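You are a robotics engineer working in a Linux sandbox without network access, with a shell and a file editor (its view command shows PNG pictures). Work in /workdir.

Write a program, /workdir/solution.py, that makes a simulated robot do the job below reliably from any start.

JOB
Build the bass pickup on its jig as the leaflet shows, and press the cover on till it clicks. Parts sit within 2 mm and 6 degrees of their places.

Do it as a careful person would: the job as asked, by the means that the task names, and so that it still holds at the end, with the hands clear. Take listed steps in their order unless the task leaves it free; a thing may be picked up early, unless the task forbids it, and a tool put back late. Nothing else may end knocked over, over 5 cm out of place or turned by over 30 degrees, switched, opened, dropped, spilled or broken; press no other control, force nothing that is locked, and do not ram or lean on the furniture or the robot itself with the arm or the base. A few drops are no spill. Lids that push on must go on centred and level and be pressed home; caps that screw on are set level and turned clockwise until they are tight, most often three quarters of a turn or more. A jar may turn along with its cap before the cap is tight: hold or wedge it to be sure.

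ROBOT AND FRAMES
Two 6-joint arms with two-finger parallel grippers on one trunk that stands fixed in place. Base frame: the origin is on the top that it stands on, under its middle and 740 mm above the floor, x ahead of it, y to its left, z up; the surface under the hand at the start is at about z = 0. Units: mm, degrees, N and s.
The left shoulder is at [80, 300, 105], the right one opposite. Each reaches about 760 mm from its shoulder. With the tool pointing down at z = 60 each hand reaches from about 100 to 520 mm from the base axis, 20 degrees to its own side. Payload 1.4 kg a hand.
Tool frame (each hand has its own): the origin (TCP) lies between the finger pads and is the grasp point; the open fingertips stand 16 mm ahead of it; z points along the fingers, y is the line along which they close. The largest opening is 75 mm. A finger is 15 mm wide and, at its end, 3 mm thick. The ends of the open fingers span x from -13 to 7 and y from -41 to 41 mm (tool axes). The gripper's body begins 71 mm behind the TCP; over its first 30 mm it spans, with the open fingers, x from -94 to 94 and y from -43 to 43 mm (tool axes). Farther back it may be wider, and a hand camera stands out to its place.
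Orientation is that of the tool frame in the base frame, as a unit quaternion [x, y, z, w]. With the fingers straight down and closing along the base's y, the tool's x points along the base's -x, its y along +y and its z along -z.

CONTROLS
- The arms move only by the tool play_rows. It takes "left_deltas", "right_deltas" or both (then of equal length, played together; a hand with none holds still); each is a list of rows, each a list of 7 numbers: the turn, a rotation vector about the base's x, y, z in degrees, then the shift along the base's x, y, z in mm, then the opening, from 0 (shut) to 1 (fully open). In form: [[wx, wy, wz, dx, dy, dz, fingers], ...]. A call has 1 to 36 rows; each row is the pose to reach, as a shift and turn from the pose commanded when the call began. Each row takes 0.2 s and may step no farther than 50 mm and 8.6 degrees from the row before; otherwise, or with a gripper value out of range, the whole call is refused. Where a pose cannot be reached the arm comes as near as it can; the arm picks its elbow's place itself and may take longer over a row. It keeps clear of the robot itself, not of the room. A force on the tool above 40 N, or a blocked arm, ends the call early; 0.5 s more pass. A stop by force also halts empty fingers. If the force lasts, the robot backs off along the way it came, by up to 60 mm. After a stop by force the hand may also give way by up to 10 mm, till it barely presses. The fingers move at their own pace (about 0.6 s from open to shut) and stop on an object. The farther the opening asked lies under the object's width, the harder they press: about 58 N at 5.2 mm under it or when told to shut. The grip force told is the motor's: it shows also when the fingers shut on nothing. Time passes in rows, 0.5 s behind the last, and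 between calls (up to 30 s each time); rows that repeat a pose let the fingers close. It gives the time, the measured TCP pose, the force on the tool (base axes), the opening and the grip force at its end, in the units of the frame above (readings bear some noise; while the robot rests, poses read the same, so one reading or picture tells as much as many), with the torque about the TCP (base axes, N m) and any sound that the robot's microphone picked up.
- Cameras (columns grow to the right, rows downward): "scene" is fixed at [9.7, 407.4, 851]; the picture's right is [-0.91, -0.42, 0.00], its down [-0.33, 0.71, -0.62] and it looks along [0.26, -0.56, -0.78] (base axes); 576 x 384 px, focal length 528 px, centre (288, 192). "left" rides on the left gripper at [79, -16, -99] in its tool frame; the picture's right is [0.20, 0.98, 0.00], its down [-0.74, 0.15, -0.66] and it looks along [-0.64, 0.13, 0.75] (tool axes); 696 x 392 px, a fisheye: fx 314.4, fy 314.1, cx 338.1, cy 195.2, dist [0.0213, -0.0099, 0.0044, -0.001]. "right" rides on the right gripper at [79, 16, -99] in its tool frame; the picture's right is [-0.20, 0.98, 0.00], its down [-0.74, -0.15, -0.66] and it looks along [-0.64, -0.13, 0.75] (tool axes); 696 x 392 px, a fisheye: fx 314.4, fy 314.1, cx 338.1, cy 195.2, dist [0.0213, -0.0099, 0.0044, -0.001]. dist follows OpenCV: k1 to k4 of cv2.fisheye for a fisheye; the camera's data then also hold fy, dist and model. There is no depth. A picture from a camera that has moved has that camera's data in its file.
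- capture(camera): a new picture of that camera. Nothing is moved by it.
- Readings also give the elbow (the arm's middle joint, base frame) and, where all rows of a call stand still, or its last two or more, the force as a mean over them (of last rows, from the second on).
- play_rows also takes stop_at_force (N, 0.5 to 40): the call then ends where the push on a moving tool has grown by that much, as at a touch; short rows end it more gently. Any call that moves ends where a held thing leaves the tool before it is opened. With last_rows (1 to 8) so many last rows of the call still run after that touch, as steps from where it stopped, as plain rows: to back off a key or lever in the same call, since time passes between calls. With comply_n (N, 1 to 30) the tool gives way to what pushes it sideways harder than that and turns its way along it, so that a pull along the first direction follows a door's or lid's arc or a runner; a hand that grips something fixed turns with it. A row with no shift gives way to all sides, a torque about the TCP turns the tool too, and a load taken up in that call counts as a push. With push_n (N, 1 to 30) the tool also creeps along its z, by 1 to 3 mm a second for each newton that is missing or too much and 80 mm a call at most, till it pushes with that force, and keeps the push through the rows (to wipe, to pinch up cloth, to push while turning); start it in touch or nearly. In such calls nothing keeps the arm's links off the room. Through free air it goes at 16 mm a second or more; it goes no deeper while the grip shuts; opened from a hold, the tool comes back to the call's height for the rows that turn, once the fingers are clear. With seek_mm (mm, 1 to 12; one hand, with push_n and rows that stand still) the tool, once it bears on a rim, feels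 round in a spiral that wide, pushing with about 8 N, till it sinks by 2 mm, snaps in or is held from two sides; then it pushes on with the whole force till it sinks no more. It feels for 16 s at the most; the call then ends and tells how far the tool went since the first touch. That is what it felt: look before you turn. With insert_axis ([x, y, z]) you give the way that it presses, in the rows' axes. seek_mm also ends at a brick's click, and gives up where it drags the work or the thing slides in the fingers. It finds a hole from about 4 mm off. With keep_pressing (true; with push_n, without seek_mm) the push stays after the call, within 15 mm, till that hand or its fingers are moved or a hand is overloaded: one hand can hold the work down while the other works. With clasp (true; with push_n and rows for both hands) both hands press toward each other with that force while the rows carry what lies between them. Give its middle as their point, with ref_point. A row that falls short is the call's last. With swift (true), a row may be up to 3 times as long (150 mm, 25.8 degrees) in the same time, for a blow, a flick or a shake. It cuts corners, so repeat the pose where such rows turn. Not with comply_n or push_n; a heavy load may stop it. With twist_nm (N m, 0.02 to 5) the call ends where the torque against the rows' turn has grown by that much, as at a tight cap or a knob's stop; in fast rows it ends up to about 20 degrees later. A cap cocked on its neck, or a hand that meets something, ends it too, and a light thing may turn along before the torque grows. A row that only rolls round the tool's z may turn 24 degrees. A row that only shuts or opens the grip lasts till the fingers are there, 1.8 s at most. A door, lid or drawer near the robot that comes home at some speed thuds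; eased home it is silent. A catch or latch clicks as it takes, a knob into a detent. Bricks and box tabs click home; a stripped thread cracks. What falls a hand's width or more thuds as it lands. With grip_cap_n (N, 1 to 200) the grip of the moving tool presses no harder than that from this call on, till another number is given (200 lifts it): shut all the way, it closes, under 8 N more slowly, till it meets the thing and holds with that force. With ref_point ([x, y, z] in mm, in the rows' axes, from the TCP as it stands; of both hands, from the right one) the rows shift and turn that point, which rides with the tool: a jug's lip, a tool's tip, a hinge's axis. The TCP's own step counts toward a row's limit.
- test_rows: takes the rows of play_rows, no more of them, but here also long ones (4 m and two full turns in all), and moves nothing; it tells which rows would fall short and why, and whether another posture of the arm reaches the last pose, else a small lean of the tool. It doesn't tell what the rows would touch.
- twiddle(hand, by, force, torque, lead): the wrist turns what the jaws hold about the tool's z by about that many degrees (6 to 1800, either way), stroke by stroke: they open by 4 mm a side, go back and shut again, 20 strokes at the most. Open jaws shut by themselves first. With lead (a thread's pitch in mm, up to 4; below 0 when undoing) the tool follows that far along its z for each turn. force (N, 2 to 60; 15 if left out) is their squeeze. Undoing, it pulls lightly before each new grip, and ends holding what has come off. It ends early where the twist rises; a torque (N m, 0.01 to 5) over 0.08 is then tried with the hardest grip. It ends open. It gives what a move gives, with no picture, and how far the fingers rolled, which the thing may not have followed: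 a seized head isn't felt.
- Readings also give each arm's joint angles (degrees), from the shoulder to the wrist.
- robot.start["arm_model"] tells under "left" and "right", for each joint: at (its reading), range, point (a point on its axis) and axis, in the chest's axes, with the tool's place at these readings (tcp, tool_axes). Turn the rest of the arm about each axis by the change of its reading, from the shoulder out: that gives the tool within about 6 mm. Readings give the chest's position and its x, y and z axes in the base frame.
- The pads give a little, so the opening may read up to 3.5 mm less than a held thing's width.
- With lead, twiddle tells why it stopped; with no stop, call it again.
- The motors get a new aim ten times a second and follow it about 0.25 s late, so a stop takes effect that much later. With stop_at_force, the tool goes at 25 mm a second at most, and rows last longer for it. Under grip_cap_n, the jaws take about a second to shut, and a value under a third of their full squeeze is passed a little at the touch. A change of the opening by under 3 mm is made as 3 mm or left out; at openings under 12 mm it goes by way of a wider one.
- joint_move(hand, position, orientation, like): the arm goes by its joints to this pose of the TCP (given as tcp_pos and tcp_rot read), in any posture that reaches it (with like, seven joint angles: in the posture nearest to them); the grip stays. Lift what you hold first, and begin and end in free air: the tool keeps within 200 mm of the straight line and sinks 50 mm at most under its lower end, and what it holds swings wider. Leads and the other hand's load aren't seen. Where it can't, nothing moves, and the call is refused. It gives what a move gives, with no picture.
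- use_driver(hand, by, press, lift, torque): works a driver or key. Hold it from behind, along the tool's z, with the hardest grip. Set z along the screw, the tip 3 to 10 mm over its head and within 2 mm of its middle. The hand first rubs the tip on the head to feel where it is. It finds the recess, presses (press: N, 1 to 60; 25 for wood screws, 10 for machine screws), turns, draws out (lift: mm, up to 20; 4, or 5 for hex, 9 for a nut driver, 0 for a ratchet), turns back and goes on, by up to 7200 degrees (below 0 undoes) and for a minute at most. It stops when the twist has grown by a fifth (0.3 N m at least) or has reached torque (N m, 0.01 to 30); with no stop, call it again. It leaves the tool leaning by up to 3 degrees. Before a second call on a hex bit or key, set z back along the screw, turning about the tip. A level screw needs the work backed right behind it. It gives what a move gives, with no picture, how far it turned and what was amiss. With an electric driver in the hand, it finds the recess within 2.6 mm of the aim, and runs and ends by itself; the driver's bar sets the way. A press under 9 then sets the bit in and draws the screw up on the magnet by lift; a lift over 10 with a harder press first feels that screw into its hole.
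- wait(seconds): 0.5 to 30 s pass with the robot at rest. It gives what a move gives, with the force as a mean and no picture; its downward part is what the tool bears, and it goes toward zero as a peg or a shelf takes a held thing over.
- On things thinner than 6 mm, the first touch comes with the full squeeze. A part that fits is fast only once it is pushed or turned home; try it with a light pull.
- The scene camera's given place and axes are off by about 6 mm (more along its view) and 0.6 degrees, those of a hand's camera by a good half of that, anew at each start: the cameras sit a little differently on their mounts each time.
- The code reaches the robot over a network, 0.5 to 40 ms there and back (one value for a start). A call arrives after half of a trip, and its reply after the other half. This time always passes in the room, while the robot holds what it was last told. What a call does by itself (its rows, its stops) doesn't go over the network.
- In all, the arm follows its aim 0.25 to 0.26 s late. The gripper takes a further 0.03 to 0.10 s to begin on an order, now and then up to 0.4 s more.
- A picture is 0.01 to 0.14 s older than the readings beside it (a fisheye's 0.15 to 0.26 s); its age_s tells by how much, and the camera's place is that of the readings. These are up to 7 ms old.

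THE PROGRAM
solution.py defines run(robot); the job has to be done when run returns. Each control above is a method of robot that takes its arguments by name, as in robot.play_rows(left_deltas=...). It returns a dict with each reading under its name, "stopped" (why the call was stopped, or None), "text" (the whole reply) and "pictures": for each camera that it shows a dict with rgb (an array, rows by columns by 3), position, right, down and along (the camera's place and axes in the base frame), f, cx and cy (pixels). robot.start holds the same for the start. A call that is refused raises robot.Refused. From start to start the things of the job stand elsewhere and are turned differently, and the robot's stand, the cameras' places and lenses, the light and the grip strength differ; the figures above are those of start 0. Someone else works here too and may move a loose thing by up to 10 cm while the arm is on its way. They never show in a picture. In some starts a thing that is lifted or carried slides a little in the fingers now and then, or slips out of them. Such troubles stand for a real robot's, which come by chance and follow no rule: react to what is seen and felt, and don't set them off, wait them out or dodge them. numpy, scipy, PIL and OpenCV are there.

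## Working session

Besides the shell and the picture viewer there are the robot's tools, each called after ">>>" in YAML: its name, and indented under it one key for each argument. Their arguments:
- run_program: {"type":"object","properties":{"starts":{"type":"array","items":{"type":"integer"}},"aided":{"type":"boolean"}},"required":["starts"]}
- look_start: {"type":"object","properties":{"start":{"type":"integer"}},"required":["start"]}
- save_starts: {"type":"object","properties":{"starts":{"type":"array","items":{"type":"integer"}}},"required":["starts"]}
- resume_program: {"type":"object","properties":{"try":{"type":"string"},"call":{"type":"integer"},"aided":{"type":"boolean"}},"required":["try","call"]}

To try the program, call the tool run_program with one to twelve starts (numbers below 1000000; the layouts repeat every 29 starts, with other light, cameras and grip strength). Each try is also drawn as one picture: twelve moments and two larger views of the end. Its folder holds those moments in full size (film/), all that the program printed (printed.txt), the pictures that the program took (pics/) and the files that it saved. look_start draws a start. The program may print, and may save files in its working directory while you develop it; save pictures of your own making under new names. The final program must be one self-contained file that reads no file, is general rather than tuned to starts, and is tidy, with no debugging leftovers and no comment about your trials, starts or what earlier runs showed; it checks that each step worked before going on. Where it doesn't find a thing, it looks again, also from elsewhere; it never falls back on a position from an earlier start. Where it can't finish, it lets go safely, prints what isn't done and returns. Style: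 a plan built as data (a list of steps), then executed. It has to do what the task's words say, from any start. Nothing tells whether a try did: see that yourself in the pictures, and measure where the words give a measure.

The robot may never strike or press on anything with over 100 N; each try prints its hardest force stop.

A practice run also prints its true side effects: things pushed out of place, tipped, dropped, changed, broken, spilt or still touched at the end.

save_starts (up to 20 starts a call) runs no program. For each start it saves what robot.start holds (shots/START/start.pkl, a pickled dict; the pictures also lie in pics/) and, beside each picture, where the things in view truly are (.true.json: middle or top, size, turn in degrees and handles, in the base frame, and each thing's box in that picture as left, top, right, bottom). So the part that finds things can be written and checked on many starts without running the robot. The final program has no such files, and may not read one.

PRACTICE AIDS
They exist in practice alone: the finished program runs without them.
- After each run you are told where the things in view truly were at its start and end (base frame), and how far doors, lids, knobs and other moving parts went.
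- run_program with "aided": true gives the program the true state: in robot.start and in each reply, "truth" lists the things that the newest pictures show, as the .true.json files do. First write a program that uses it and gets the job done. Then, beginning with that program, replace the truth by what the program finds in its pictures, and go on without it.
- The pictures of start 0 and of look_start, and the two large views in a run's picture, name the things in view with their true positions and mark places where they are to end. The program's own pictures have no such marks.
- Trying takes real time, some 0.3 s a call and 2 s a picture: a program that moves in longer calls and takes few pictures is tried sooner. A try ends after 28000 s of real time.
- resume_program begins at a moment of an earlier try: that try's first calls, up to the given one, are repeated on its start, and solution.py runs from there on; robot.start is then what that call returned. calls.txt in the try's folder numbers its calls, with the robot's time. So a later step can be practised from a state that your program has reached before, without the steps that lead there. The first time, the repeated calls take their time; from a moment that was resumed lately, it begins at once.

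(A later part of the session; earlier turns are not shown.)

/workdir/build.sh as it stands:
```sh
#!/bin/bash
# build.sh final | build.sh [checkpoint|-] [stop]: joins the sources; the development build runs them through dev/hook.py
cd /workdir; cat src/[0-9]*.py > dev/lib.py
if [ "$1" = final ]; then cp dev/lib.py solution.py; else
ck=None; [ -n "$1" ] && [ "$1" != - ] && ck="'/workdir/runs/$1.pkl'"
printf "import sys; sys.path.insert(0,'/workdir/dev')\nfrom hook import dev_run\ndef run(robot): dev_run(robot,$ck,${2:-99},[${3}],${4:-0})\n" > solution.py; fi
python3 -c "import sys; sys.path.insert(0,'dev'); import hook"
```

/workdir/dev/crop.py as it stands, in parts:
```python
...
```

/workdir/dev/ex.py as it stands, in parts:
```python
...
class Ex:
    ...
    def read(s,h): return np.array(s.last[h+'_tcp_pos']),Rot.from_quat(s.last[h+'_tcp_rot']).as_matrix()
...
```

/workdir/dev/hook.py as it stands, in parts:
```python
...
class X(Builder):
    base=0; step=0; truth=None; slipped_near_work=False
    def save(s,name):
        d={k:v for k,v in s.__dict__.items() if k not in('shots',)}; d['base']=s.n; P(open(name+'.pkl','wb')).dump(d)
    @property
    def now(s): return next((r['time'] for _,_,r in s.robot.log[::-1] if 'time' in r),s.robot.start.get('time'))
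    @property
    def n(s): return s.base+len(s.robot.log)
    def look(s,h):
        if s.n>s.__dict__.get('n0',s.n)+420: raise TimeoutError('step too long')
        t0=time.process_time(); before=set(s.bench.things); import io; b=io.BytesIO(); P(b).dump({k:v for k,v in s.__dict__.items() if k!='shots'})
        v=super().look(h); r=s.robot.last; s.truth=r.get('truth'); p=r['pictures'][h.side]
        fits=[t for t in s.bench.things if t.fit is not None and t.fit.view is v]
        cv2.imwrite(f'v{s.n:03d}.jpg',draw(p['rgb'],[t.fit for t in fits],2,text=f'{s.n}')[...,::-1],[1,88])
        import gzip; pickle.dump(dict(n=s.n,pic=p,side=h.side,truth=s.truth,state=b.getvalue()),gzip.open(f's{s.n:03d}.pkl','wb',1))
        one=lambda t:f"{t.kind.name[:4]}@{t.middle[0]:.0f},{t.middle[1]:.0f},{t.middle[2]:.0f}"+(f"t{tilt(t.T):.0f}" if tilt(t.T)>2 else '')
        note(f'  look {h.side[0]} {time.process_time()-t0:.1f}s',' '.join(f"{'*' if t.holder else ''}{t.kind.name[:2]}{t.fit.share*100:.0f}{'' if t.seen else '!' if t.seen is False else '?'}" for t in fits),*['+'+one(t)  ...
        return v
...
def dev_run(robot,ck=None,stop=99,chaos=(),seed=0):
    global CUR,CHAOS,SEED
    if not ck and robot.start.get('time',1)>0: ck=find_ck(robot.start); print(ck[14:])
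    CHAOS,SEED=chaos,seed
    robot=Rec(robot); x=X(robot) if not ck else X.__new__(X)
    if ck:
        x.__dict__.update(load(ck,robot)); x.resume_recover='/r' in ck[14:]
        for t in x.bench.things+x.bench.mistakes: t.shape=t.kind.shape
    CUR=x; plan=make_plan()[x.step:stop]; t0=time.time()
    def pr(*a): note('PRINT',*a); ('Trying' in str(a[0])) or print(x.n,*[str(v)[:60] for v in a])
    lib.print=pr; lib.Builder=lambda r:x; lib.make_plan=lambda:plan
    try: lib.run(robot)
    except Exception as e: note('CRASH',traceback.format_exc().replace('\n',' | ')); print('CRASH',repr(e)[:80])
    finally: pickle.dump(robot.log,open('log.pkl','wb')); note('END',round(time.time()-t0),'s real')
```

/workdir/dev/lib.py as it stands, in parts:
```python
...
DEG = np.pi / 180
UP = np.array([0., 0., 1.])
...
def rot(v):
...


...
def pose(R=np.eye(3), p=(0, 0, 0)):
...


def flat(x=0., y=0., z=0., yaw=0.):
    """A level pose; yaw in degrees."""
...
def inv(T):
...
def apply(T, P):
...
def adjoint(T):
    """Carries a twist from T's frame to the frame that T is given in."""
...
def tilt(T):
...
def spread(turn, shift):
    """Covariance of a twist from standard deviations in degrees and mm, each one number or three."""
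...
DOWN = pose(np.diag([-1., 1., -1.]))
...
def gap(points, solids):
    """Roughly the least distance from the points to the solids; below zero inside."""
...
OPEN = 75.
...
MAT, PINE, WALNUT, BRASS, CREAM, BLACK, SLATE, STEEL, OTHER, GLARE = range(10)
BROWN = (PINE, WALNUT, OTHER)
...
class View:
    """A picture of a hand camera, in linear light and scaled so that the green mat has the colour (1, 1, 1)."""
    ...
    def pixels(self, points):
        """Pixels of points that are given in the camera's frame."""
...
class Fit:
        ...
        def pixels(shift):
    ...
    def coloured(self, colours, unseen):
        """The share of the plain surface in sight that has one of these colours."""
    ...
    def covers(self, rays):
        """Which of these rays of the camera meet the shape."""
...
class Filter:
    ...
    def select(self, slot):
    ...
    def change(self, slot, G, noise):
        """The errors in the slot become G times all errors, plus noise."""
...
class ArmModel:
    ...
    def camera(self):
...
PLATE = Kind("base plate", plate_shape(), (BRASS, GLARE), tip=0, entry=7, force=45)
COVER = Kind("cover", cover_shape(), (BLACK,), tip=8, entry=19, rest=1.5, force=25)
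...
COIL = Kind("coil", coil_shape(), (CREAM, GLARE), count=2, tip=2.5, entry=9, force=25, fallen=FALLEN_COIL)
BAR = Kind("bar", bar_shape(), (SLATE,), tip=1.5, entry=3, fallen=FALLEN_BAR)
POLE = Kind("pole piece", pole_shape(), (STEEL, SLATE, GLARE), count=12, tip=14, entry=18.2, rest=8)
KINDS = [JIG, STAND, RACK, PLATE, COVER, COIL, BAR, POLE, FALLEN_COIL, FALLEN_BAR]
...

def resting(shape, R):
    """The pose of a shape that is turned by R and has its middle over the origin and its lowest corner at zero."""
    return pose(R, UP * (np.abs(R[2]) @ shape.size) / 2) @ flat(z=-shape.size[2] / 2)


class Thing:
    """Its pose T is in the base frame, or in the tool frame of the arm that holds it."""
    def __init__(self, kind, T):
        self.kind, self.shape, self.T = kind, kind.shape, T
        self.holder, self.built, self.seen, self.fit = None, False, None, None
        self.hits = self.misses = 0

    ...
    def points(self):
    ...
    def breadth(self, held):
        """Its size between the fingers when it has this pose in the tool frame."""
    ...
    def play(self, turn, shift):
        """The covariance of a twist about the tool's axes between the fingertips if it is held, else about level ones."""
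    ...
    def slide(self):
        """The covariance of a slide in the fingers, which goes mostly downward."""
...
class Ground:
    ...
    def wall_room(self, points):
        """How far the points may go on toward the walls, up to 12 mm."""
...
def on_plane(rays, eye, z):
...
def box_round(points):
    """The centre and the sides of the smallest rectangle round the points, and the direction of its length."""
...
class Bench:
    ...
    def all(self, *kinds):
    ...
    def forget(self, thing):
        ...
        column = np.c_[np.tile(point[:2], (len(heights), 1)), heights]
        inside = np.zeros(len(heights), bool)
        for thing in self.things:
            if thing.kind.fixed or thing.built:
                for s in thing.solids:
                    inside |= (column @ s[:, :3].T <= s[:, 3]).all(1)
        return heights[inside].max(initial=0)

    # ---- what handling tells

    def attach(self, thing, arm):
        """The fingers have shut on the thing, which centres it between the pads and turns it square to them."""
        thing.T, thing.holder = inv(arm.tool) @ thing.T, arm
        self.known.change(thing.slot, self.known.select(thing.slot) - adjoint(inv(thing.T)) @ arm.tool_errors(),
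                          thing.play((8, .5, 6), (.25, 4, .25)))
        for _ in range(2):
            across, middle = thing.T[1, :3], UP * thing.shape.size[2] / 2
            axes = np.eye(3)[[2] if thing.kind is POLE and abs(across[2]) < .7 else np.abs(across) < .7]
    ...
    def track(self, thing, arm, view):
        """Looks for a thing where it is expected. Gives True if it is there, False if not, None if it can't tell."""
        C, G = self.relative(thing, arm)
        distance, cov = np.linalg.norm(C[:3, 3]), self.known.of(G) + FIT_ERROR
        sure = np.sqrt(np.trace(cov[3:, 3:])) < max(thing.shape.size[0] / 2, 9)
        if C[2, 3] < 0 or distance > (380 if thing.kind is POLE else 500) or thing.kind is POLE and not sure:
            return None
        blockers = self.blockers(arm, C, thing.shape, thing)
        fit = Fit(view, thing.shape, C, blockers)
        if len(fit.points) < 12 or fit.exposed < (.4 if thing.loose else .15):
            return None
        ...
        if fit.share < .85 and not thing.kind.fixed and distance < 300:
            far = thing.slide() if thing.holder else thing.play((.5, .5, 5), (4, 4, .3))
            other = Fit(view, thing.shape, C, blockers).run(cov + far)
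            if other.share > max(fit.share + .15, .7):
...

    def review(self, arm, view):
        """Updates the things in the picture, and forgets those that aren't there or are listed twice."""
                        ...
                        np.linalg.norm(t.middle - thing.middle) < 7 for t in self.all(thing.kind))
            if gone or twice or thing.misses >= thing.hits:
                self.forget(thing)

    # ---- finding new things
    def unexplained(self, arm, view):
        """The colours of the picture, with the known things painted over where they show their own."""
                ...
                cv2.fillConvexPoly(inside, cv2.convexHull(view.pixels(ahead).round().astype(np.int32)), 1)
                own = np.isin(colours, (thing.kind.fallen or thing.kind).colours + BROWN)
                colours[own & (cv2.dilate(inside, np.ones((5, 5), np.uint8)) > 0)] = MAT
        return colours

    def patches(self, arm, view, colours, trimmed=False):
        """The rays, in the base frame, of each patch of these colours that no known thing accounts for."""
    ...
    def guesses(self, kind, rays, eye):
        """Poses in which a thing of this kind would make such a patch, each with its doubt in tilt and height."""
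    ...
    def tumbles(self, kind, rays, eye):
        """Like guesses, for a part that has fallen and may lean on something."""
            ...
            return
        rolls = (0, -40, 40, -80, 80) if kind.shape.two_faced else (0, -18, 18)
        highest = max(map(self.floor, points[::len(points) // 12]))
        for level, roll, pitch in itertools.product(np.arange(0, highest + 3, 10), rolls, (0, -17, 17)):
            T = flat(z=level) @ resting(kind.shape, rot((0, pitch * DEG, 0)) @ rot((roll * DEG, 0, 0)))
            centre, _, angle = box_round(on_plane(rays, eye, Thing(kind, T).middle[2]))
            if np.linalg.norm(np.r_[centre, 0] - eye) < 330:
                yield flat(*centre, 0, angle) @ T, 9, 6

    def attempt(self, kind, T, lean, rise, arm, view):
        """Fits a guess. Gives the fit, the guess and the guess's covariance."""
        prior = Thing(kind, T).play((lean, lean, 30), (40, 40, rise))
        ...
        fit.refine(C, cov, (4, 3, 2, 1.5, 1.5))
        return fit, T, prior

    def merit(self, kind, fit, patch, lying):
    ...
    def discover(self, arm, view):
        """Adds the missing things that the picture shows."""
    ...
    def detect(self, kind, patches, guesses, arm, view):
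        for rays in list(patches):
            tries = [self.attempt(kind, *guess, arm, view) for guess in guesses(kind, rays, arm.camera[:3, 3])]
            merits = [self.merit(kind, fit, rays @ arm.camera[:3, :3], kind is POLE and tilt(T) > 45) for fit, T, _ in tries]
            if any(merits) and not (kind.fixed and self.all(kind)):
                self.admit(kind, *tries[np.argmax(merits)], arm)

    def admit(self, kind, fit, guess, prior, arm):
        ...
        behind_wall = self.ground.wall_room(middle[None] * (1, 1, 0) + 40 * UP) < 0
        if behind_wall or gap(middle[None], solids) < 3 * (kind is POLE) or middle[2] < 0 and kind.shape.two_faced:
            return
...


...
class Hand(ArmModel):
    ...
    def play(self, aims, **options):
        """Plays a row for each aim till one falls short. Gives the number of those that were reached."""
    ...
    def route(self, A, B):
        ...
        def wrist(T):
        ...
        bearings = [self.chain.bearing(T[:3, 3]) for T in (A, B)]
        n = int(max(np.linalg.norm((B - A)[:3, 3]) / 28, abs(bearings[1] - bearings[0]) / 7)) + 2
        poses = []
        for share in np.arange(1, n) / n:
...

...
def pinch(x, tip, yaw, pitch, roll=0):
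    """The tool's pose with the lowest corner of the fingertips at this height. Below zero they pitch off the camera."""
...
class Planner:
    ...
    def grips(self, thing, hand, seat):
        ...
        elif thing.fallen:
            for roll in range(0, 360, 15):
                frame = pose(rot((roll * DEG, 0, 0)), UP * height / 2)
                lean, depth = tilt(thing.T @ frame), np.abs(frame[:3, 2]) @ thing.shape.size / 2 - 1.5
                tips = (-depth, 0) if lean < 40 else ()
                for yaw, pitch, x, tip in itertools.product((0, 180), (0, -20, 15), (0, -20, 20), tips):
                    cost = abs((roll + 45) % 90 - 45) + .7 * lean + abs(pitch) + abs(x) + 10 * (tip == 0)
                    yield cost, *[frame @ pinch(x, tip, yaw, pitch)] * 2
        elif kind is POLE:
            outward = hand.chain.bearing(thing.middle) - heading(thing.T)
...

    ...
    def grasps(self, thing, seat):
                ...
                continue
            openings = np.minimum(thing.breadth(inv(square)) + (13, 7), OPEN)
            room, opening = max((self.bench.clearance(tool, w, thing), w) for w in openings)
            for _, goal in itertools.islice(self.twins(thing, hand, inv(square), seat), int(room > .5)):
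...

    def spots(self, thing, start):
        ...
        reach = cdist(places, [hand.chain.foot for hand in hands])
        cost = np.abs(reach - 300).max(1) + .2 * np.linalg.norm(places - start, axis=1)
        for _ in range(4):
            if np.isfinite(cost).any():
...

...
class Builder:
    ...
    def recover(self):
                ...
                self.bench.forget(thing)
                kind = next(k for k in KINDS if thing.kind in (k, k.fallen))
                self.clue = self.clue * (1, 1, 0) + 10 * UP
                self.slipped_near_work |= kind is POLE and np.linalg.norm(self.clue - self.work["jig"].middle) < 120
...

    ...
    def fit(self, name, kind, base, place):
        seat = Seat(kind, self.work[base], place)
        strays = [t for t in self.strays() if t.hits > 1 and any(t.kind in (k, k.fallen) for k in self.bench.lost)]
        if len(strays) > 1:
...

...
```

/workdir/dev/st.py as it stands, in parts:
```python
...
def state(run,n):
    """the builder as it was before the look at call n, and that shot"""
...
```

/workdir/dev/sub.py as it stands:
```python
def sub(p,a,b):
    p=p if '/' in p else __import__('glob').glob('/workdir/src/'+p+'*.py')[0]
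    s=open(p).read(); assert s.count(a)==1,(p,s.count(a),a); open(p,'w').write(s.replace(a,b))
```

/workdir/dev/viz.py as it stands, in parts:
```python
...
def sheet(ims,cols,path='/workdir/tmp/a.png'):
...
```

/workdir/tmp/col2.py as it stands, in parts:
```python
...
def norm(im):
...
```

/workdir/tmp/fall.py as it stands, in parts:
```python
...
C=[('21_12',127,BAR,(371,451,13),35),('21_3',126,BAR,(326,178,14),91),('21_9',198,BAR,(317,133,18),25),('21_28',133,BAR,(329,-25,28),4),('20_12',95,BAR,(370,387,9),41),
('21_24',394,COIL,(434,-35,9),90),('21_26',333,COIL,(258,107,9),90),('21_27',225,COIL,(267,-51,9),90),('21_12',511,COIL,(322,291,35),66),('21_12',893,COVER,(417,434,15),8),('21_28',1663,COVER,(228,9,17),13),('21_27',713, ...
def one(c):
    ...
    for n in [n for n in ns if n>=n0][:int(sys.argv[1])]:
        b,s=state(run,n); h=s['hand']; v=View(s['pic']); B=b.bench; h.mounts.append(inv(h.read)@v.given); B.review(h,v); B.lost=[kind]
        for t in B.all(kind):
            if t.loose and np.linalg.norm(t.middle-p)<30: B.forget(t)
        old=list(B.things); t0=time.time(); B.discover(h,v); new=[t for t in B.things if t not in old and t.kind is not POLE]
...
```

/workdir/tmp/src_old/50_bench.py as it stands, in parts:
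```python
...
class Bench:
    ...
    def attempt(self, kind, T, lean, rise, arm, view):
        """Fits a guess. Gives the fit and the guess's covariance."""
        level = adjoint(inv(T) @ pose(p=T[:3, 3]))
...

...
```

```bash
cd /workdir; python3 - <<'E'
import sys; sys.path.insert(0,'dev')
from sub import sub
sub('50','''        rolls = (0, -40, 40, -80, 80) if kind.shape.two_faced else (0, -18, 18)
        highest = max(map(self.floor, points[::len(points) // 12]))
        for level, roll, pitch in itertools.product(np.arange(0, highest + 3, 10), rolls, (0, -17, 17)):
            T = flat(z=level) @ resting(kind.shape, rot((0, pitch * DEG, 0)) @ rot((roll * DEG, 0, 0)))
            centre, _, angle = box_round(on_plane(rays, eye, Thing(kind, T).middle[2]))
            if np.linalg.norm(np.r_[centre, 0] - eye) < 330:
                yield flat(*centre, 0, angle) @ T, 9, 6
''','''        floors = {0, *map(self.floor, points[::len(points) // 12])}
        rolls = (0, -40, 40, -80, 80) if kind.shape.two_faced else (0, -18, 18)
        leaning = itertools.product(np.arange(0, max(floors) + 3, 10), rolls, (0, -17, 17), [(9, 6)])
        level = itertools.product(floors, (0, 90) if kind.shape.two_faced else (), [0], [(.5, .7)])
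        for floor, roll, pitch, doubts in itertools.chain(level, leaning):
            T = flat(z=floor) @ resting(kind.shape, rot((0, pitch * DEG, 0)) @ rot((roll * DEG, 0, 0)))
            centre, _, angle = box_round(on_plane(rays, eye, Thing(kind, T).middle[2]))
            if np.linalg.norm(np.r_[centre, 0] - eye) < 330:
                yield flat(*centre, 0, angle) @ T, *doubts
''')
sub('50','''            tries = [self.attempt(kind, *guess, arm, view) for guess in guesses(kind, rays, arm.camera[:3, 3])]
            merits = [self.merit(kind, fit, rays @ arm.camera[:3, :3], kind is POLE and tilt(T) > 45) for fit, T, _ in tries]
            if any(merits) and not (kind.fixed and self.all(kind)):
                self.admit(kind, *tries[np.argmax(merits)], arm)
''','''            best = 0, None
            for T, lean, rise in guesses(kind, rays, arm.camera[:3, 3]):
                fit, prior = self.attempt(kind, T, lean, rise, arm, view)
                merit = self.merit(kind, fit, rays @ arm.camera[:3, :3], kind is POLE and tilt(T) > 45) - lean / 100
                if merit > best[0] and self.hover(Thing(kind, arm.camera @ fit.C), fit) < 10:
                    best = merit, (fit, T, prior)
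            if best[1] and not (kind.fixed and self.all(kind)):
                self.admit(kind, *best[1], arm)
'''.replace("self.hover(Thing(kind, arm.camera @ fit.C), fit) < 10","not self.floats(Thing(kind, arm.camera @ fit.C), 10)"))
sub('50','''        """Fits a guess. Gives the fit, the guess and the guess's covariance."""''','''        """Fits a guess. Gives the fit and the guess's covariance."""''')
sub('50','''        return fit, T, prior
''','''        return fit, prior
''')
sub('50','''    # ---- what handling tells
''','''    def floats(self, thing, slack):
        """Whether a fallen thing would be farther than this from all that it could rest on, or sunk in the mat."""
        if not thing.fallen:
            return False
        lowest = thing.points[:, 2].min()
        solids = [s for t in self.things if t is not thing and not t.holder for s in t.solids]
        return lowest < -slack or min(lowest, gap(thing.points, solids)) > slack

    def reinstate(self, thing):
        """A fallen thing that turns out to lie level, on either face, is an ordinary one again."""
        flip = np.eye(4) if tilt(thing.T) < 90 else flat(z=thing.shape.size[2]) @ DOWN
        self.known.change(thing.slot, adjoint(inv(flip)) @ self.known.select(thing.slot), spread(.5, .5))
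        thing.T, thing.kind = thing.T @ flip, upright(thing.kind)

    # ---- what handling tells
''')
sub('50','''        self.kind, self.shape, self.T = kind, kind.shape, T
''','''        self.kind, self.T = kind, T
''')
sub('50','''    @property
    def middle(self):''','''    @property
    def shape(self):
        return self.kind.shape

    @property
    def middle(self):''')
sub('50','''def resting(shape, R):''','''def upright(kind):
    return next(k for k in KINDS if kind in (k, k.fallen))


def resting(shape, R):''')
sub('50','''            if gone or twice or thing.misses >= thing.hits:
                self.forget(thing)
''','''            if gone or twice or thing.misses >= thing.hits or thing.hits > 1 and self.floats(thing, 7):
                self.forget(thing)
            elif thing.fallen and thing.hits > 1 and abs(thing.T[2, 2]) > np.cos(5 * DEG):
                self.reinstate(thing)
''')
sub('50','''            far = thing.slide() if thing.holder else thing.play((.5, .5, 5), (4, 4, .3))
''','''            lean, rise = (8, 4) if thing.fallen else (.5, .3)
            far = thing.slide() if thing.holder else thing.play((lean, lean, 5), (4, 4, rise))
''')
sub('50','''                own = np.isin(colours, (thing.kind.fallen or thing.kind).colours + BROWN)
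''','''                own = (thing.kind.fallen or thing.kind).colours
                own = np.isin(colours, own + BROWN + (STEEL,) * (BLACK in own))
''')
sub('50',''' or middle[2] < 0 and kind.shape.two_faced:''',':')
sub('70','''                kind = next(k for k in KINDS if thing.kind in (k, k.fallen))
''','''                kind = upright(thing.kind)
''')
sub('70','''any(t.kind in (k, k.fallen) for k in self.bench.lost)]''','''upright(t.kind) in self.bench.lost]''')
sub('70','''            for roll in range(0, 360, 15):
                frame = pose(rot((roll * DEG, 0, 0)), UP * height / 2)
''','''            for side, roll in itertools.product(range(0, 360, 90), (0, -15, 15, -30, 30)):
                frame, square = (pose(rot((a * DEG, 0, 0)), UP * height / 2) for a in (side + roll, side))
''')
sub('70','''                    cost = abs((roll + 45) % 90 - 45) + .7 * lean + abs(pitch) + abs(x) + 10 * (tip == 0)
                    yield cost, *[frame @ pinch(x, tip, yaw, pitch)] * 2
''','''                    cost = abs(roll) + .7 * lean + abs(pitch) + abs(x) + 10 * (tip == 0)
                    yield cost, frame @ pinch(x, tip, yaw, pitch), square @ pinch(x, tip, yaw, pitch)
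''')
sub('70','''            openings = np.minimum(thing.breadth(inv(square)) + (13, 7), OPEN)
''','''            openings = np.minimum(thing.breadth(inv(grip if thing.fallen else square)) + (13, 7), OPEN)
''')
sub('70','''        cost = np.abs(reach - 300).max(1) + .2 * np.linalg.norm(places - start, axis=1)
''','''        way, cramped = np.linalg.norm((places - start)[:, :2], axis=1), 220 - np.linalg.norm(places, axis=1)
        cost = np.abs(reach - 300).max(1) + .2 * way + 100 * (way < 30) + 2 * np.maximum(cramped, 0)
''')
sub('60','''        n = int(max(np.linalg.norm((B - A)[:3, 3]) / 28, abs(bearings[1] - bearings[0]) / 7)) + 2
''','''        swing, roll = abs(bearings[1] - bearings[0]), np.linalg.norm(wrist(B) - wrist(A)) / DEG
        n = int(max(np.linalg.norm((B - A)[:3, 3]) / 28, swing / 7, roll / 35)) + 2
''')
s=open('dev/hook.py').read()
s=s.replace("""        for t in x.bench.things+x.bench.mistakes: t.shape=t.kind.shape
""","")
open('dev/hook.py','w').write(s)
s=open('tmp/fall.py').read()
s=s.replace("('21_12',893,COVER,(417,434,15),8),('21_28',1663,COVER,(228,9,17),13),('21_27',713,COVER,(332,-48,42),20),('21_26',60,PLATE,(283,110,20),24),('21_24',139,PLATE,(307,63,31),5)]","('26_4',354,COIL,(265,-30,9),90),('26_4',236,COIL,(266,-47,9),90),('26_27',131,BAR,(353,72,11),13),('24_12',257,COIL,(318,300,41),32),('24_12',117,BAR,(325,329,29),172),('22_27',127,BAR,(304,26,18),155),('26_4',133,BAR,(362,100,16),21),('25_12',245,COIL,(406,322,9),90)]")
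s=s.replace("for t in B.all(kind):","for t in B.all(kind,kind.fallen):").replace("if t.loose and np.linalg.norm(t.middle-p)<30","if t.loose and (t.fallen or np.linalg.norm(t.middle-p)<30)").replace("B.lost=[kind]","B.lost=[kind]; B.mistakes=[]")
open('tmp/fall.py','w').write(s)
E
./build.sh - 6 3,4,5 0; time python3 tmp/fall.py 4
```

```text
21_12 bar t35:  | Fz+2 t37 s0.88 1s | Fz-2 t36 s0.92 1s | Fz-1 t37 s0.89 1s | Fz+5 t75 s0.90 1s
21_3 bar t91:  | Fz+0 t90 s0.95 1s |  1s | Fz-4 t90 s0.91 1s | Fz+0 t90 s0.96 1s
21_9 bar t25:  | Fz+10 t40 s1.00 2s | Fz+7 t29 s0.90 2s |  1s | Fz+10 t37 s0.89 2s
21_28 bar t4:  | Fz-1 t0 s0.97 2s | Fz-5 t1 s0.94 2s | Fz+2 t5 s0.97 2s | Fz-2 t0 s0.95 2s
20_12 bar t41:  | Fz-2 t104 s0.84 1s | FFALSE[355. 377.  33.]z+24 t31 s0.81 1s |  1s | Fz+8 t24 s0.81 1s
21_24 coil t90:  |  1s |  1s | Fz+4 t80 s0.96 2s | ~ 1s
21_26 coil t90:  | ~ 0s | z-3 t0 s1.00 1s |  1s |  1s
21_27 coil t90:  | Fz+0 t89 s0.87 1s | ~FFALSE[ 319. -233.   22.]z+13 t45 s0.87 Fz+10 t88 s0.84 3s | Fz+5 t93 s0.97 3s | ~Fz+1 t95 s0.92 3s
21_12 coil t66:  | Fz+0 t62 s0.99 5s | Fz+0 t118 s0.99 5s | Fz+1 t62 s1.00 6s | FFALSE[251. 139.  32.]z-3 t67 s0.91 Fz+0 t65 s1.00 6s
26_4 coil t90:  | Fz+1 t88 s0.94 1s | Fz+11 t84 s0.88 2s | ~FFALSE[341. -47.  45.]z+36 t96 s0.82 3s | ~ 0s
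26_4 coil t90:  | Fz+2 t78 s0.91 1s | Fz+1 t90 s0.83 1s | Fz+1 t79 s0.93 1s |  0s
26_27 bar t13:  | Fz-3 t44 s1.00 1s |  0s |  0s |  0s
24_12 coil t32:  |  0s | ~ 1s | ~ 2s | ~ 1s
24_12 bar t172:  | Fz-4 t1 s0.94 2s |  2s |  0s |  1s
22_27 bar t155:  |  0s |  0s |  0s |  0s
26_4 bar t21:  | Fz-0 t23 s0.93 1s |  0s |  0s |  0s
25_12 coil t90:  | Fz+1 t89 s0.88 1s |  2s | Fz+1 t88 s1.00 2s | Fz-0 t87 s0.90 1s
real	0m58.264s
user	1m50.897s
sys	0m1.043s
```

```bash
cd /workdir/dev; python3 crop.py 4 150 1.8 24_12:257:318,300,41 24_12:262:318,300,41 24_12:277:318,300,41 22_27:127:304,26,18 22_27:131:304,26,18 22_27:135:304,26,18 26_27:131:353,72,11 26_27:135:353,72,11
```

```text
(no output)
```

View /workdir/tmp/a.png

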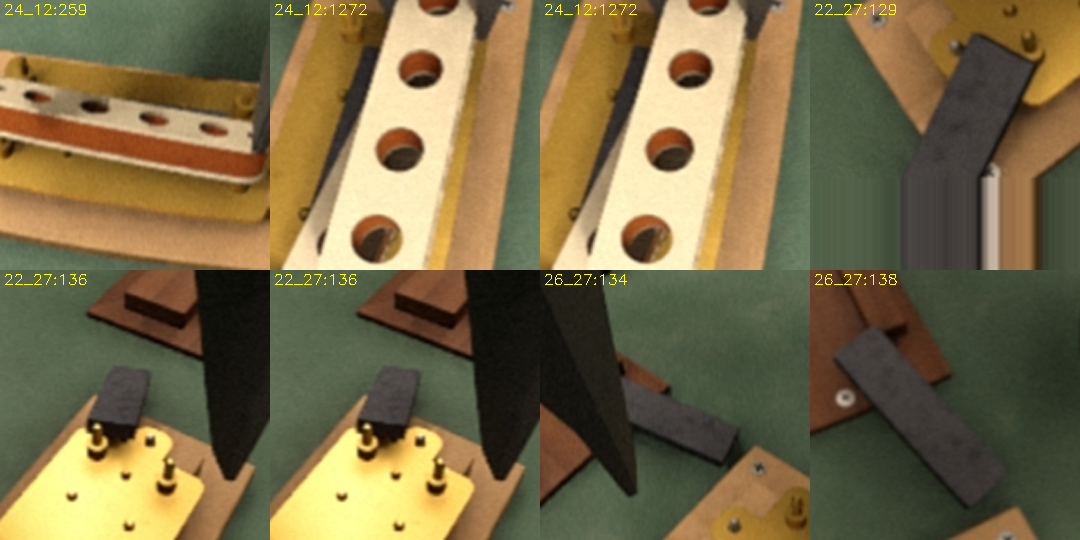

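```bash
cd /workdir; cat > tmp/fall2.py <<'E'
import sys; sys.path.insert(0,'dev')
from st import *
ims=[]
for run,n,kind,p in eval(sys.argv[1]):
    b,s=state(run,n); h=s['hand']; v=View(s['pic']); B=b.bench; h.mounts.append(inv(h.read)@v.given); B.review(h,v); B.mistakes=[]
    for t in B.all(kind,kind.fallen):
        if t.loose and (t.fallen or np.linalg.norm(t.middle-p)<30): B.forget(t)
    K=kind.fallen; eye=h.camera[:3,3]; print(run,n)
    for rays in B.patches(h,v,K.colours,True):
        c,sd,a=box_round(on_plane(rays,eye,18))
        if np.linalg.norm(np.r_[c]-p[:2])>45: continue
        R=[]
        for g in B.tumbles(K,rays,eye):
            f,_=B.attempt(K,*g,h,v); t=Thing(K,h.camera@f.C); R.append((round(f.share,2),round(f.exposed,2),round(f.coloured(K.colours,.5),2),round(f.covers(rays@h.camera[:3,:3]).mean(),2),round(B.merit(K,f,rays@h.camera[:3,:3],False),2),B.floats(t,10),(t.middle-p).round(),round(tilt(t.T))))
        print('  patch',np.round(c),np.round(sd),len(R))
        for r in sorted(R,key=lambda r:-r[0])[:3]: print('     ',*r)
    uv=v.pixels(apply(inv(h.camera),np.array([p],float)))[0]
    pal=np.array([(0,90,0),(220,170,110),(120,60,30),(255,220,0),(255,255,200),(0,0,0),(60,60,200),(150,150,150),(255,0,255),(255,255,255)],np.uint8)
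    ims.append(cv2.resize(cv2.getRectSubPix(pal[B.unexplained(h,v)],(220,220),tuple(map(float,uv)))[::-1,::-1],None,fx=1.2,fy=1.2))
sheet(ims,4)
E
python3 tmp/fall2.py "[('24_12',259,COIL,(318,300,41)),('22_27',136,BAR,(304,26,18)),('26_27',138,BAR,(353,72,11)),('21_24',394,COIL,(434,-35,9))]" 2>&1 | tail -30; ls runs/021_start24/s39*
```

```text
24_12 259
  patch [340. 294.] [60. 13.] 0
22_27 136
  patch [297.  30.] [20. 36.] 0
26_27 138
  patch [341.  71.] [23. 71.] 19
      0.95 1.0 1.0 1.0 1.95 False [-10.   0.   1.] 13
      0.95 0.69 1.0 0.91 1.86 False [-11.   5.   7.] 41
      0.91 1.0 1.0 0.99 1.91 False [-10.   2.  -0.] 11
21_24 394
runs/021_start24/s394.pkl
runs/021_start24/s397.pkl
```

```bash
cd /workdir; cat > tmp/a.py <<'E'
import sys; sys.path.insert(0,'dev')
from st import *
b,s=state('26_27',138); h=s['hand']; v=View(s['pic']); B=b.bench; h.mounts.append(inv(h.read)@v.given); B.review(h,v)
print([(t.kind.name,t.middle.round(),t.hits,round(tilt(t.T)),t.fit and t.fit.share) for t in B.all(BAR,FALLEN_BAR)], B.lost==[BAR])
E
python3 tmp/a.py; sed -n 5,12p tmp/fall.py | cut -c1-260
```

```text
[('fallen bar', array([344.,  74.,   9.]), 2, 15, np.float64(0.9310344827586207))] True
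('21_24',394,COIL,(434,-35,9),90),('21_26',333,COIL,(258,107,9),90),('21_27',225,COIL,(267,-51,9),90),('21_12',511,COIL,(322,291,35),66),('26_4',354,COIL,(265,-30,9),90),('26_4',236,COIL,(266,-47,9),90),('26_27',131,BAR,(353,72,11),13),('24_12',257,COIL,(318,3
def one(c):
    run,n0,kind,p,tl=c; ns=sorted(int(f.split('/s')[-1][:-4]) for f in glob.glob(rdir(run)+'/s*.pkl')); out=f'{run} {kind.name} t{tl}: '
    for n in [n for n in ns if n>=n0][:int(sys.argv[1])]:
        b,s=state(run,n); h=s['hand']; v=View(s['pic']); B=b.bench; h.mounts.append(inv(h.read)@v.given); B.review(h,v); B.lost=[kind]; B.mistakes=[]
        for t in B.all(kind,kind.fallen):
            if t.loose and (t.fallen or np.linalg.norm(t.middle-p)<30): B.forget(t)
        old=list(B.things); t0=time.time(); B.discover(h,v); new=[t for t in B.things if t not in old and t.kind is not POLE]
```

```bash
cd /workdir; cat >> tmp/a.py <<'E'
B.forget(B.all(FALLEN_BAR)[0]); B.mistakes=[]
ad=B.admit
def f(kind,fit,*a):
    n=len(B.things); ad(kind,fit,*a); m=Thing(kind,h.camera@fit.C).middle; print('admit',kind.name,m.round(),len(B.things)-n,B.ground.wall_room(m[None]*(1,1,0)+40*UP),[(t.kind.name,gap(m[None],t.solids[:1]).round()) for t in B.things if gap(m[None],t.solids[:1])<9])
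B.admit=f; B.discover(h,v); print([(t.kind.name,t.middle.round()) for t in B.things[-2:]])
E
python3 tmp/a.py
```

```text
[('fallen bar', array([344.,  74.,   9.]), 2, 15, np.float64(0.9310344827586207))] True
admit bar [342.  72.  15.] 1 12 [('bar', np.float64(-3.0))]
[('pole piece', array([236., -72.,  11.])), ('bar', array([342.,  72.,  15.]))]
```

>>> run_program:
  starts: [12,27,4,26,7,15]
  aided: true

```text
start 12: the program ran to its end; ended at 359 s after 355 calls; force stops 0; side effects: none; picture: runs/027_start12/film.png
truly, at the start (base frame, mm): brass base plate middle [249.0, 471.0, 21.0], turned -111.0 degrees; alnico bar middle [358.0, 485.0, 18.0], turned -90.0 degrees; wound coil middle [468.0, 226.0, 6.0], turned -9.0 degrees; wound coil middle [422.0, 328.0, 6.0], turned 114.0 degrees; pole piece middle [214.0, 368.0, 11.0], turned 118.0 degrees; pole piece middle [234.0, 239.0, 11.0], turned -2.0 degrees; pole piece middle [334.0, 406.0, 11.0], turned -11.0 degrees; pole piece middle [427.0, 406.0, 11.0], turned -95.0 degrees; pole piece middle [238.0, 274.0, 11.0], turned 174.0 degrees; pole piece middle [544.0, 67.0, 11.0], turned -88.0 degrees; pole piece middle [459.0, 169.0, 11.0], turned -78.0 degrees; pickup cover middle [441.0, 508.0, 11.0], turned -94.0 degrees; red bass body middle [383.0, -374.0, 32.0], turned -90.0 degrees; bridge bar middle [438.0, -95.0, 5.0], turned -90.0 degrees; pickup leaflet middle [642.0, 315.0, 133.0], turned -90.0 degrees; brass saddle middle [318.0, -95.0, 8.0], turned -94.0 degrees
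truly, at the end (base frame, mm): brass base plate middle [328.0, 300.0, 29.0], turned 90.0 degrees; alnico bar middle [328.0, 300.0, 26.0], turned 90.0 degrees; wound coil middle [313.0, 300.0, 35.0], turned -90.0 degrees; wound coil middle [344.0, 300.0, 35.0], turned 90.0 degrees; pole piece middle [214.0, 368.0, 11.0], turned 118.0 degrees; pole piece middle [234.0, 239.0, 11.0], turned -2.0 degrees; pole piece middle [334.0, 406.0, 11.0], turned -11.0 degrees; pole piece middle [427.0, 406.0, 11.0], turned -95.0 degrees; pole piece middle [238.0, 274.0, 11.0], turned 174.0 degrees; pole piece middle [185.0, 223.0, 11.0], turned 127.0 degrees; pole piece middle [544.0, 67.0, 11.0], turned -88.0 degrees; pole piece middle [459.0, 169.0, 11.0], turned -78.0 degrees; pickup cover middle [441.0, 508.0, 11.0], turned -94.0 degrees; red bass body middle [383.0, -374.0, 32.0], turned -90.0 degrees; pickup leaflet middle [642.0, 315.0, 133.0], turned -90.0 degrees; brass saddle middle [318.0, -35.0, 8.0], turned -79.0 degrees
355 The pickup is built and its cover has clicked.

start 27: the program ran to its end; ended at 471 s after 369 calls; force stops 0; side effects: none; picture: runs/027_start27/film.png
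truly, at the start (base frame, mm): brass base plate middle [273.0, 91.0, 24.0], turned -21.0 degrees; alnico bar middle [358.0, 135.0, 18.0], turned -90.0 degrees; wound coil middle [142.0, -105.0, 6.0], turned 158.0 degrees; wound coil middle [469.0, -212.0, 6.0], turned -83.0 degrees; pole piece middle [310.0, -158.0, 11.0], turned 116.0 degrees; pole piece middle [232.0, -27.0, 11.0], turned -86.0 degrees; pole piece middle [354.0, -182.0, 11.0], turned -160.0 degrees; pole piece middle [291.0, -74.0, 20.0], turned -124.0 degrees; pole piece middle [447.0, 27.0, 11.0], turned 143.0 degrees; pole piece middle [155.0, -13.0, 11.0], turned 136.0 degrees; pole piece middle [213.0, -55.0, 11.0], turned 108.0 degrees; pole piece middle [402.0, -145.0, 11.0], turned -81.0 degrees; pickup cover middle [444.0, 232.0, 11.0], turned -149.0 degrees; knurled post nut middle [398.0, -385.0, 5.0], turned 90.0 degrees; knurled post nut middle [458.0, -385.0, 5.0], turned 90.0 degrees; brass saddle middle [318.0, -385.0, 8.0], turned -79.0 degrees
truly, at the end (base frame, mm): brass base plate middle [328.0, -50.0, 29.0], turned -90.0 degrees; alnico bar middle [328.0, -50.0, 26.0], turned 90.0 degrees; wound coil middle [313.0, -50.0, 35.0], turned -90.0 degrees; wound coil middle [343.0, -50.0, 35.0], turned -90.0 degrees; pole piece middle [310.0, -158.0, 11.0], turned 116.0 degrees; pole piece middle [232.0, -27.0, 11.0], turned -86.0 degrees; pole piece middle [354.0, -182.0, 11.0], turned -160.0 degrees; pole piece middle [254.0, -65.0, 11.0], turned -118.0 degrees; pole piece middle [447.0, 27.0, 11.0], turned 143.0 degrees; pole piece middle [155.0, -13.0, 11.0], turned 136.0 degrees; pole piece middle [213.0, -55.0, 11.0], turned 108.0 degrees; pole piece middle [383.0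, -151.0, 5.0], turned -73.0 degrees; pickup cover middle [444.0, 232.0, 11.0], turned -149.0 degrees; pickup leaflet middle [644.0, -66.0, 133.0], turned -90.0 degrees; brass saddle middle [318.0, -385.0, 8.0], turned -79.0 degrees; knurled post nut middle [398.0, -385.0, 5.0], turned 90.0 degrees
369 The pickup is built and its cover has clicked.

start 4: the program ran to its end; ended at 517 s after 402 calls; force stops 0; side effects: none; picture: runs/027_start4/film.png
truly, at the start (base frame, mm): brass base plate middle [435.0, 204.0, 9.0], turned -35.0 degrees; alnico bar middle [358.0, 135.0, 18.0], turned -90.0 degrees; wound coil middle [180.0, -7.0, 6.0], turned 143.0 degrees; wound coil middle [148.0, -92.0, 6.0], turned -21.0 degrees; pole piece middle [300.0, -2.0, 20.0], turned -44.0 degrees; pole piece middle [374.0, -253.0, 11.0], turned -55.0 degrees; pole piece middle [555.0, -262.0, 11.0], turned 10.0 degrees; pole piece middle [479.0, -1.0, 11.0], turned -131.0 degrees; pole piece middle [397.0, -78.0, 11.0], turned -46.0 degrees; pole piece middle [435.0, -175.0, 11.0], turned -7.0 degrees; pole piece middle [225.0, -281.0, 11.0], turned 83.0 degrees; pole piece middle [481.0, -272.0, 11.0], turned 97.0 degrees; pickup cover middle [455.0, 77.0, 11.0], turned 160.0 degrees; knurled post nut middle [398.0, -385.0, 5.0], turned 90.0 degrees; knurled post nut middle [458.0, -385.0, 5.0], turned 90.0 degrees; brass saddle middle [318.0, -385.0, 8.0], turned -79.0 degrees
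truly, at the end (base frame, mm): brass base plate middle [328.0, -50.0, 29.0], turned -90.0 degrees; alnico bar middle [328.0, -50.0, 26.0], turned -90.0 degrees; wound coil middle [313.0, -50.0, 35.0], turned 90.0 degrees; wound coil middle [343.0, -50.0, 35.0], turned 90.0 degrees; pole piece middle [230.0, -53.0, 5.0], turned -96.0 degrees; pole piece middle [374.0, -253.0, 11.0], turned -55.0 degrees; pole piece middle [555.0, -262.0, 11.0], turned 10.0 degrees; pole piece middle [479.0, -1.0, 11.0], turned -131.0 degrees; pole piece middle [397.0, -78.0, 11.0], turned -46.0 degrees; pole piece middle [435.0, -175.0, 11.0], turned -7.0 degrees; pole piece middle [481.0, -272.0, 11.0], turned 97.0 degrees; pickup cover middle [455.0, 77.0, 11.0], turned 160.0 degrees; pickup leaflet middle [644.0, 2.0, 133.0], turned -91.0 degrees; brass saddle middle [318.0, -385.0, 8.0], turned -79.0 degrees; knurled post nut middle [398.0, -385.0, 5.0], turned 90.0 degrees; brass saddle middle [258.0, -385.0, 8.0], turned -99.0 degrees
402 The pickup is built and its cover has clicked.

start 26: the program ran to its end; ended at 372 s after 315 calls; force stops 0; side effects: none; picture: runs/027_start26/film.png
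truly, at the start (base frame, mm): brass base plate middle [211.0, 54.0, 23.0], turned 113.0 degrees; alnico bar middle [330.0, 343.0, 8.0], turned -85.0 degrees; wound coil middle [195.0, -48.0, 6.0], turned -62.0 degrees; wound coil middle [219.0, 63.0, 6.0], turned -5.0 degrees; pole piece middle [401.0, 222.0, 11.0], turned 73.0 degrees; pole piece middle [414.0, 14.0, 11.0], turned -176.0 degrees; pole piece middle [237.0, 239.0, 11.0], turned -116.0 degrees; pole piece middle [146.0, 192.0, 11.0], turned -147.0 degrees; pole piece middle [251.0, -136.0, 11.0], turned -119.0 degrees; pole piece middle [401.0, 81.0, 11.0], turned -99.0 degrees; pole piece middle [427.0, -74.0, 11.0], turned 141.0 degrees; pole piece middle [197.0, 203.0, 11.0], turned -103.0 degrees; pickup cover middle [458.0, 416.0, 11.0], turned 60.0 degrees; bridge bar middle [438.0, -245.0, 5.0], turned -90.0 degrees; brass saddle middle [318.0, -245.0, 8.0], turned -94.0 degrees; knurled post nut middle [398.0, -185.0, 5.0], turned 90.0 degrees
truly, at the end (base frame, mm): brass base plate middle [328.0, 150.0, 29.0], turned 90.0 degrees; alnico bar middle [328.0, 150.0, 26.0], turned -90.0 degrees; wound coil middle [342.0, 150.0, 35.0], turned -90.0 degrees; wound coil middle [313.0, 150.0, 35.0], turned -90.0 degrees; pole piece middle [401.0, 222.0, 11.0], turned 73.0 degrees; pole piece middle [414.0, 14.0, 11.0], turned -176.0 degrees; pole piece middle [237.0, 239.0, 11.0], turned -116.0 degrees; pole piece middle [146.0, 192.0, 11.0], turned -147.0 degrees; pole piece middle [251.0, -136.0, 11.0], turned -119.0 degrees; pole piece middle [401.0, 81.0, 11.0], turned -99.0 degrees; pole piece middle [427.0, -74.0, 11.0], turned 141.0 degrees; pole piece middle [197.0, 203.0, 11.0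], turned -103.0 degrees; pickup cover middle [458.0, 416.0, 11.0], turned 60.0 degrees; brass saddle middle [258.0, -245.0, 8.0], turned -84.0 degrees; red bass body middle [383.0, -524.0, 32.0], turned -90.0 degrees; brass saddle middle [318.0, -245.0, 8.0], turned -94.0 degrees
315 The pickup is built and its cover has clicked.

start 7: the program ran to its end; ended at 483 s after 383 calls; force stops 0; side effects: none; picture: runs/027_start7/film.png
truly, at the start (base frame, mm): brass base plate middle [218.0, 79.0, 19.0], turned -31.0 degrees; alnico bar middle [334.0, 46.0, 8.0], turned -82.0 degrees; wound coil middle [419.0, -305.0, 6.0], turned 13.0 degrees; wound coil middle [172.0, -98.0, 6.0], turned -32.0 degrees; pole piece middle [213.0, -225.0, 11.0], turned -97.0 degrees; pole piece middle [417.0, -35.0, 11.0], turned 1.0 degrees; pole piece middle [466.0, -103.0, 11.0], turned -36.0 degrees; pole piece middle [256.0, -121.0, 11.0], turned -178.0 degrees; pole piece middle [302.0, -161.0, 20.0], turned -69.0 degrees; pole piece middle [254.0, -175.0, 11.0], turned -72.0 degrees; pole piece middle [335.0, -455.0, 11.0], turned 170.0 degrees; pole piece middle [437.0, -162.0, 11.0], turned 155.0 degrees; pickup cover middle [406.0, 141.0, 11.0], turned 102.0 degrees; knurled post nut middle [398.0, -485.0, 5.0], turned 90.0 degrees; knurled post nut middle [458.0, -485.0, 5.0], turned 90.0 degrees; brass saddle middle [318.0, -485.0, 8.0], turned -79.0 degrees
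truly, at the end (base frame, mm): brass base plate middle [328.0, -150.0, 29.0], turned -90.0 degrees; alnico bar middle [328.0, -150.0, 26.0], turned -90.0 degrees; wound coil middle [343.0, -150.0, 35.0], turned 90.0 degrees; wound coil middle [313.0, -150.0, 35.0], turned 90.0 degrees; pole piece middle [213.0, -225.0, 11.0], turned -97.0 degrees; pole piece middle [417.0, -35.0, 11.0], turned 1.0 degrees; pole piece middle [466.0, -103.0, 11.0], turned -36.0 degrees; pole piece middle [256.0, -121.0, 11.0], turned -178.0 degrees; pole piece middle [249.0, -72.0, 11.0], turned -39.0 degrees; pole piece middle [243.0, -184.0, 5.0], turned -50.0 degrees; pole piece middle [335.0, -455.0, 11.0], turned 170.0 degrees; pole piece middle [437.0, -162.0, 11.0], turned 155.0 degrees; pickup cover middle [406.0, 141.0, 11.0], turned 102.0 degrees; pickup leaflet middle [633.0, -115.0, 133.0], turned -86.0 degrees; brass saddle middle [318.0, -485.0, 8.0], turned -79.0 degrees; knurled post nut middle [398.0, -485.0, 5.0], turned 90.0 degrees
383 The pickup is built and its cover has clicked.

start 15: the program ran to its end; ended at 394 s after 380 calls; force stops 0; side effects: none; picture: runs/027_start15/film.png
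truly, at the start (base frame, mm): brass base plate middle [245.0, 246.0, 14.0], turned -24.0 degrees; alnico bar middle [333.0, 393.0, 8.0], turned -82.0 degrees; wound coil middle [383.0, -27.0, 6.0], turned -43.0 degrees; wound coil middle [421.0, 120.0, 6.0], turned 89.0 degrees; pole piece middle [113.0, 26.0, 11.0], turned -36.0 degrees; pole piece middle [513.0, 224.0, 11.0], turned 161.0 degrees; pole piece middle [142.0, -57.0, 11.0], turned 125.0 degrees; pole piece middle [430.0, -106.0, 11.0], turned -174.0 degrees; pole piece middle [105.0, 85.0, 11.0], turned -6.0 degrees; pole piece middle [459.0, -50.0, 11.0], turned -22.0 degrees; pole piece middle [276.0, 149.0, 11.0], turned -99.0 degrees; pole piece middle [492.0, 117.0, 11.0], turned 83.0 degrees; pickup cover middle [366.0, 500.0, 11.0], turned -173.0 degrees; bridge bar middle [438.0, -195.0, 5.0], turned -90.0 degrees; brass saddle middle [318.0, -195.0, 8.0], turned -94.0 degrees; red bass body middle [383.0, -474.0, 32.0], turned -90.0 degrees
truly, at the end (base frame, mm): brass base plate middle [328.0, 200.0, 29.0], turned -90.0 degrees; alnico bar middle [328.0, 200.0, 26.0], turned 91.0 degrees; wound coil middle [343.0, 199.0, 35.0], turned -90.0 degrees; wound coil middle [313.0, 200.0, 35.0], turned 90.0 degrees; pole piece middle [113.0, 26.0, 11.0], turned -36.0 degrees; pole piece middle [513.0, 224.0, 11.0], turned 161.0 degrees; pole piece middle [142.0, -57.0, 11.0], turned 125.0 degrees; pole piece middle [105.0, 85.0, 11.0], turned -6.0 degrees; pole piece middle [276.0, 149.0, 11.0], turned -99.0 degrees; pole piece middle [492.0, 117.0, 11.0], turned 83.0 degrees; pickup cover middle [366.0, 500.0, 11.0], turned -173.0 degrees; red bass body middle [383.0, -474.0, 32.0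], turned -90.0 degrees; pickup leaflet middle [642.0, 200.0, 133.0], turned -90.0 degrees; brass saddle middle [318.0, -195.0, 8.0], turned -94.0 degrees; brass saddle middle [258.0, -135.0, 8.0], turned -99.0 degrees; brass saddle middle [318.0, -135.0, 8.0], turned -79.0 degrees
380 The pickup is built and its cover has clicked.
```

```bash
cd /workdir; python3 dev/rep.py 27; grep -h CRASH runs/027*/dev.txt | rev | cut -c1-400 | rev
```

```text
027_start12  [30] [30] baL257t17+ baL351 !97 {397,408,3,-98,0 f396,415,3,1} baL355~ baL300+ coL365 !238 {422,328,6,108,0 f424,335,6,0} coL366+ coL417 !308 {461,240,6,7,0 f465,248,6,0} coL408+ DONE 355c 329s
027_start15  [36] [36] baL179t5+ baL276 !92 {331,393,8,-79,0 f317,393,8,0} baL274~ baL300+ coL390 !240 {384,143,6,84,0 f370,142,6,0} coL348+ coL449 !314 {380,-14,6,-45,0 f365,-14,6,0} coL438 <331 coil isn't where it was.> coL428+ DONE 380c 348s
027_start26  [38] [38] baL293+ baL280 !93 {330,232,19,-79,154 f341,231,9,2} baL289 <139 bar doesn't sit right.> baL314+ coL376 !205 { f228,65,6,0} coL289+ coL347 !268 {313,150,35,-90,0 f276,86,6,0} coL304+ DONE 315c 336s
027_start27  [38] poR318~ [75] baL289t21+ baL333 !133 {295,23,18,-51,25 f292,25,9,2} baL360 <153 bar isn't where it was.> faR396t25~ baL305+ coR211 !255 {313,-50,35,-90,0 f304,-49,35,0} coR350+ coR408 !322 {423,-174,6,-70,0 f412,-173,6,0} coR374+ DONE 369c 401s
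027_start4  [38] poR369~ [74] baL375+ baL333 !134 {342,69,7,-129,174 f331,62,6,5} baR452t5+ coL336 !209 {252,-50,6,86,0 f242,-59,6,0} coR302 <234 something is in way of right hand.> coL403 <252 something is in way of left hand.> coR302+ coR212 <314 coil can't be set down as it is held.>~ coR343 !355 {313,-50,35,90,0 f267,-17,6,0} coR351+ DONE 402c 429s
027_start7  [38] poR280~ [76] baR412t9+ baL376 !136 {335,47,8,-89,180 f338,46,8,1} baR444 <168 something is in way of right hand.> baL376~ baR330+ coR231 !272 { f244,-145,6,0} coR241+ coR359 !337 { f393,-171,6,0} coR357+ DONE 383c 409sbash: rev: command not found
bash: rev: command not found
```

```bash
cd /workdir; grep -v "lower\|TEST" runs/027_start4/dev.txt | awk '$1>=209 && $1<=272' | cut -c1-140; grep -v "lower\|TEST" runs/027_start7/dev.txt | awk '$1>=140 && $1<=175' | cut -c1-140
```

```text
209 DROP coil 13 15
209 PRINT Trying again: dropped on purpose.
209 RECOVER t279.4
213   look r 0.9s ba90 co96 ji94 st100 ra100 po96 po93 po98 po98 po18! ba90 fa100 +fall@242,-59,6
216   look r 0.4s ba78 co99 ji92 st95 co100 po17! ba96 co100
219   look r 0.4s ba89 co95 ji93 st100 ra100 po90 po89 po96 po100 po71 ba97 co100
219 LANDED coil [([252.0, -50.0, 6.0], 86.0, 0)] found [([242.0, -59.0, 6.0], 0)]
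221 TAKE coil [242. -59.   6.] t0 right r302 grip [ 0.  0. 18.] [0. 0. 0.] 32.0
223   look r 0.4s ba97 co80 ji92 st100 co100 po96 po100 po54! ba97 co100
234 PRINT Trying again: something is in the way of the right hand.
234 RECOVER t317.2
237   look r 0.5s ba89 ji97 st99 ra100 po98 po87 po96 po24! ba94 co100
240 TAKE coil [242. -59.   6.] t0 left r403 grip [ 0.  0. 18.] [  0.   0. 180.] 32.0
242   look l 0.4s ba91 ji89 co100 ra100 po98 po93 po98 po91 po22! ba99 co100
252 PRINT Trying again: something is in the way of the left hand.
252 RECOVER t344.3
255   look l 0.4s ba85 co95 ji97 st100 co100 ra100 po96 po96 po25! ba97 co100 po71 +pole@221,-62,5t90
258 TAKE coil [242. -59.   6.] t0 right r302 grip [24.  0. 18.] [0. 0. 0.] 32.0
260   look r 0.4s ba98 co90 ji93 st100 po96 po100 po54! ba97 co100 -pole@221,-62,5t90
272   look r 0.4s ba95 co87 ji86 po100 po98 po32! ba97 co100
140   look r 0.4s co99 st92 ba91 ji92 po93 po96
143   look r 1.2s co99 st91 po93 ji91 po89 po86 fa92 +fall@338,46,8
147   look l 0.2s co99 st100 po83 po90 ba95
147 LANDED bar [([335.0, 47.0, 8.0], -89.0, 180)] found [([338.0, 46.0, 8.0], 1)]
150 TAKE bar [338.  46.   8.] t1 right r444 grip [ 0.  2. 19.] [-7.  0.  0.] 25.7
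152   look r 0.4s co98 st91 po91 ba93
166   look r 0.3s st90 po86 ba79
168 PRINT Trying again: something is in the way of the right hand.
168 RECOVER t225.5
171   look r 0.4s co98 st92 po93 ji96 po94 po100 ba97
174 TAKE bar [338.  46.   8.] t1 left r376 grip [-0.  3. 18.] [ -8.  -8. -90.] 75.0
```

```bash
cd /workdir; python3 dev/sh.py 27_4 2 0.75 - 223 272 >/dev/null; cp tmp/a.png tmp/b.png; python3 dev/sh.py 27_7 2 0.75 - 152 166 > /dev/null; python3 -c "
import cv2,numpy as np; cv2.imwrite('tmp/a.png',np.vstack([cv2.imread('tmp/b.png'),cv2.imread('tmp/a.png')]))"
```

```text
(no output)
```

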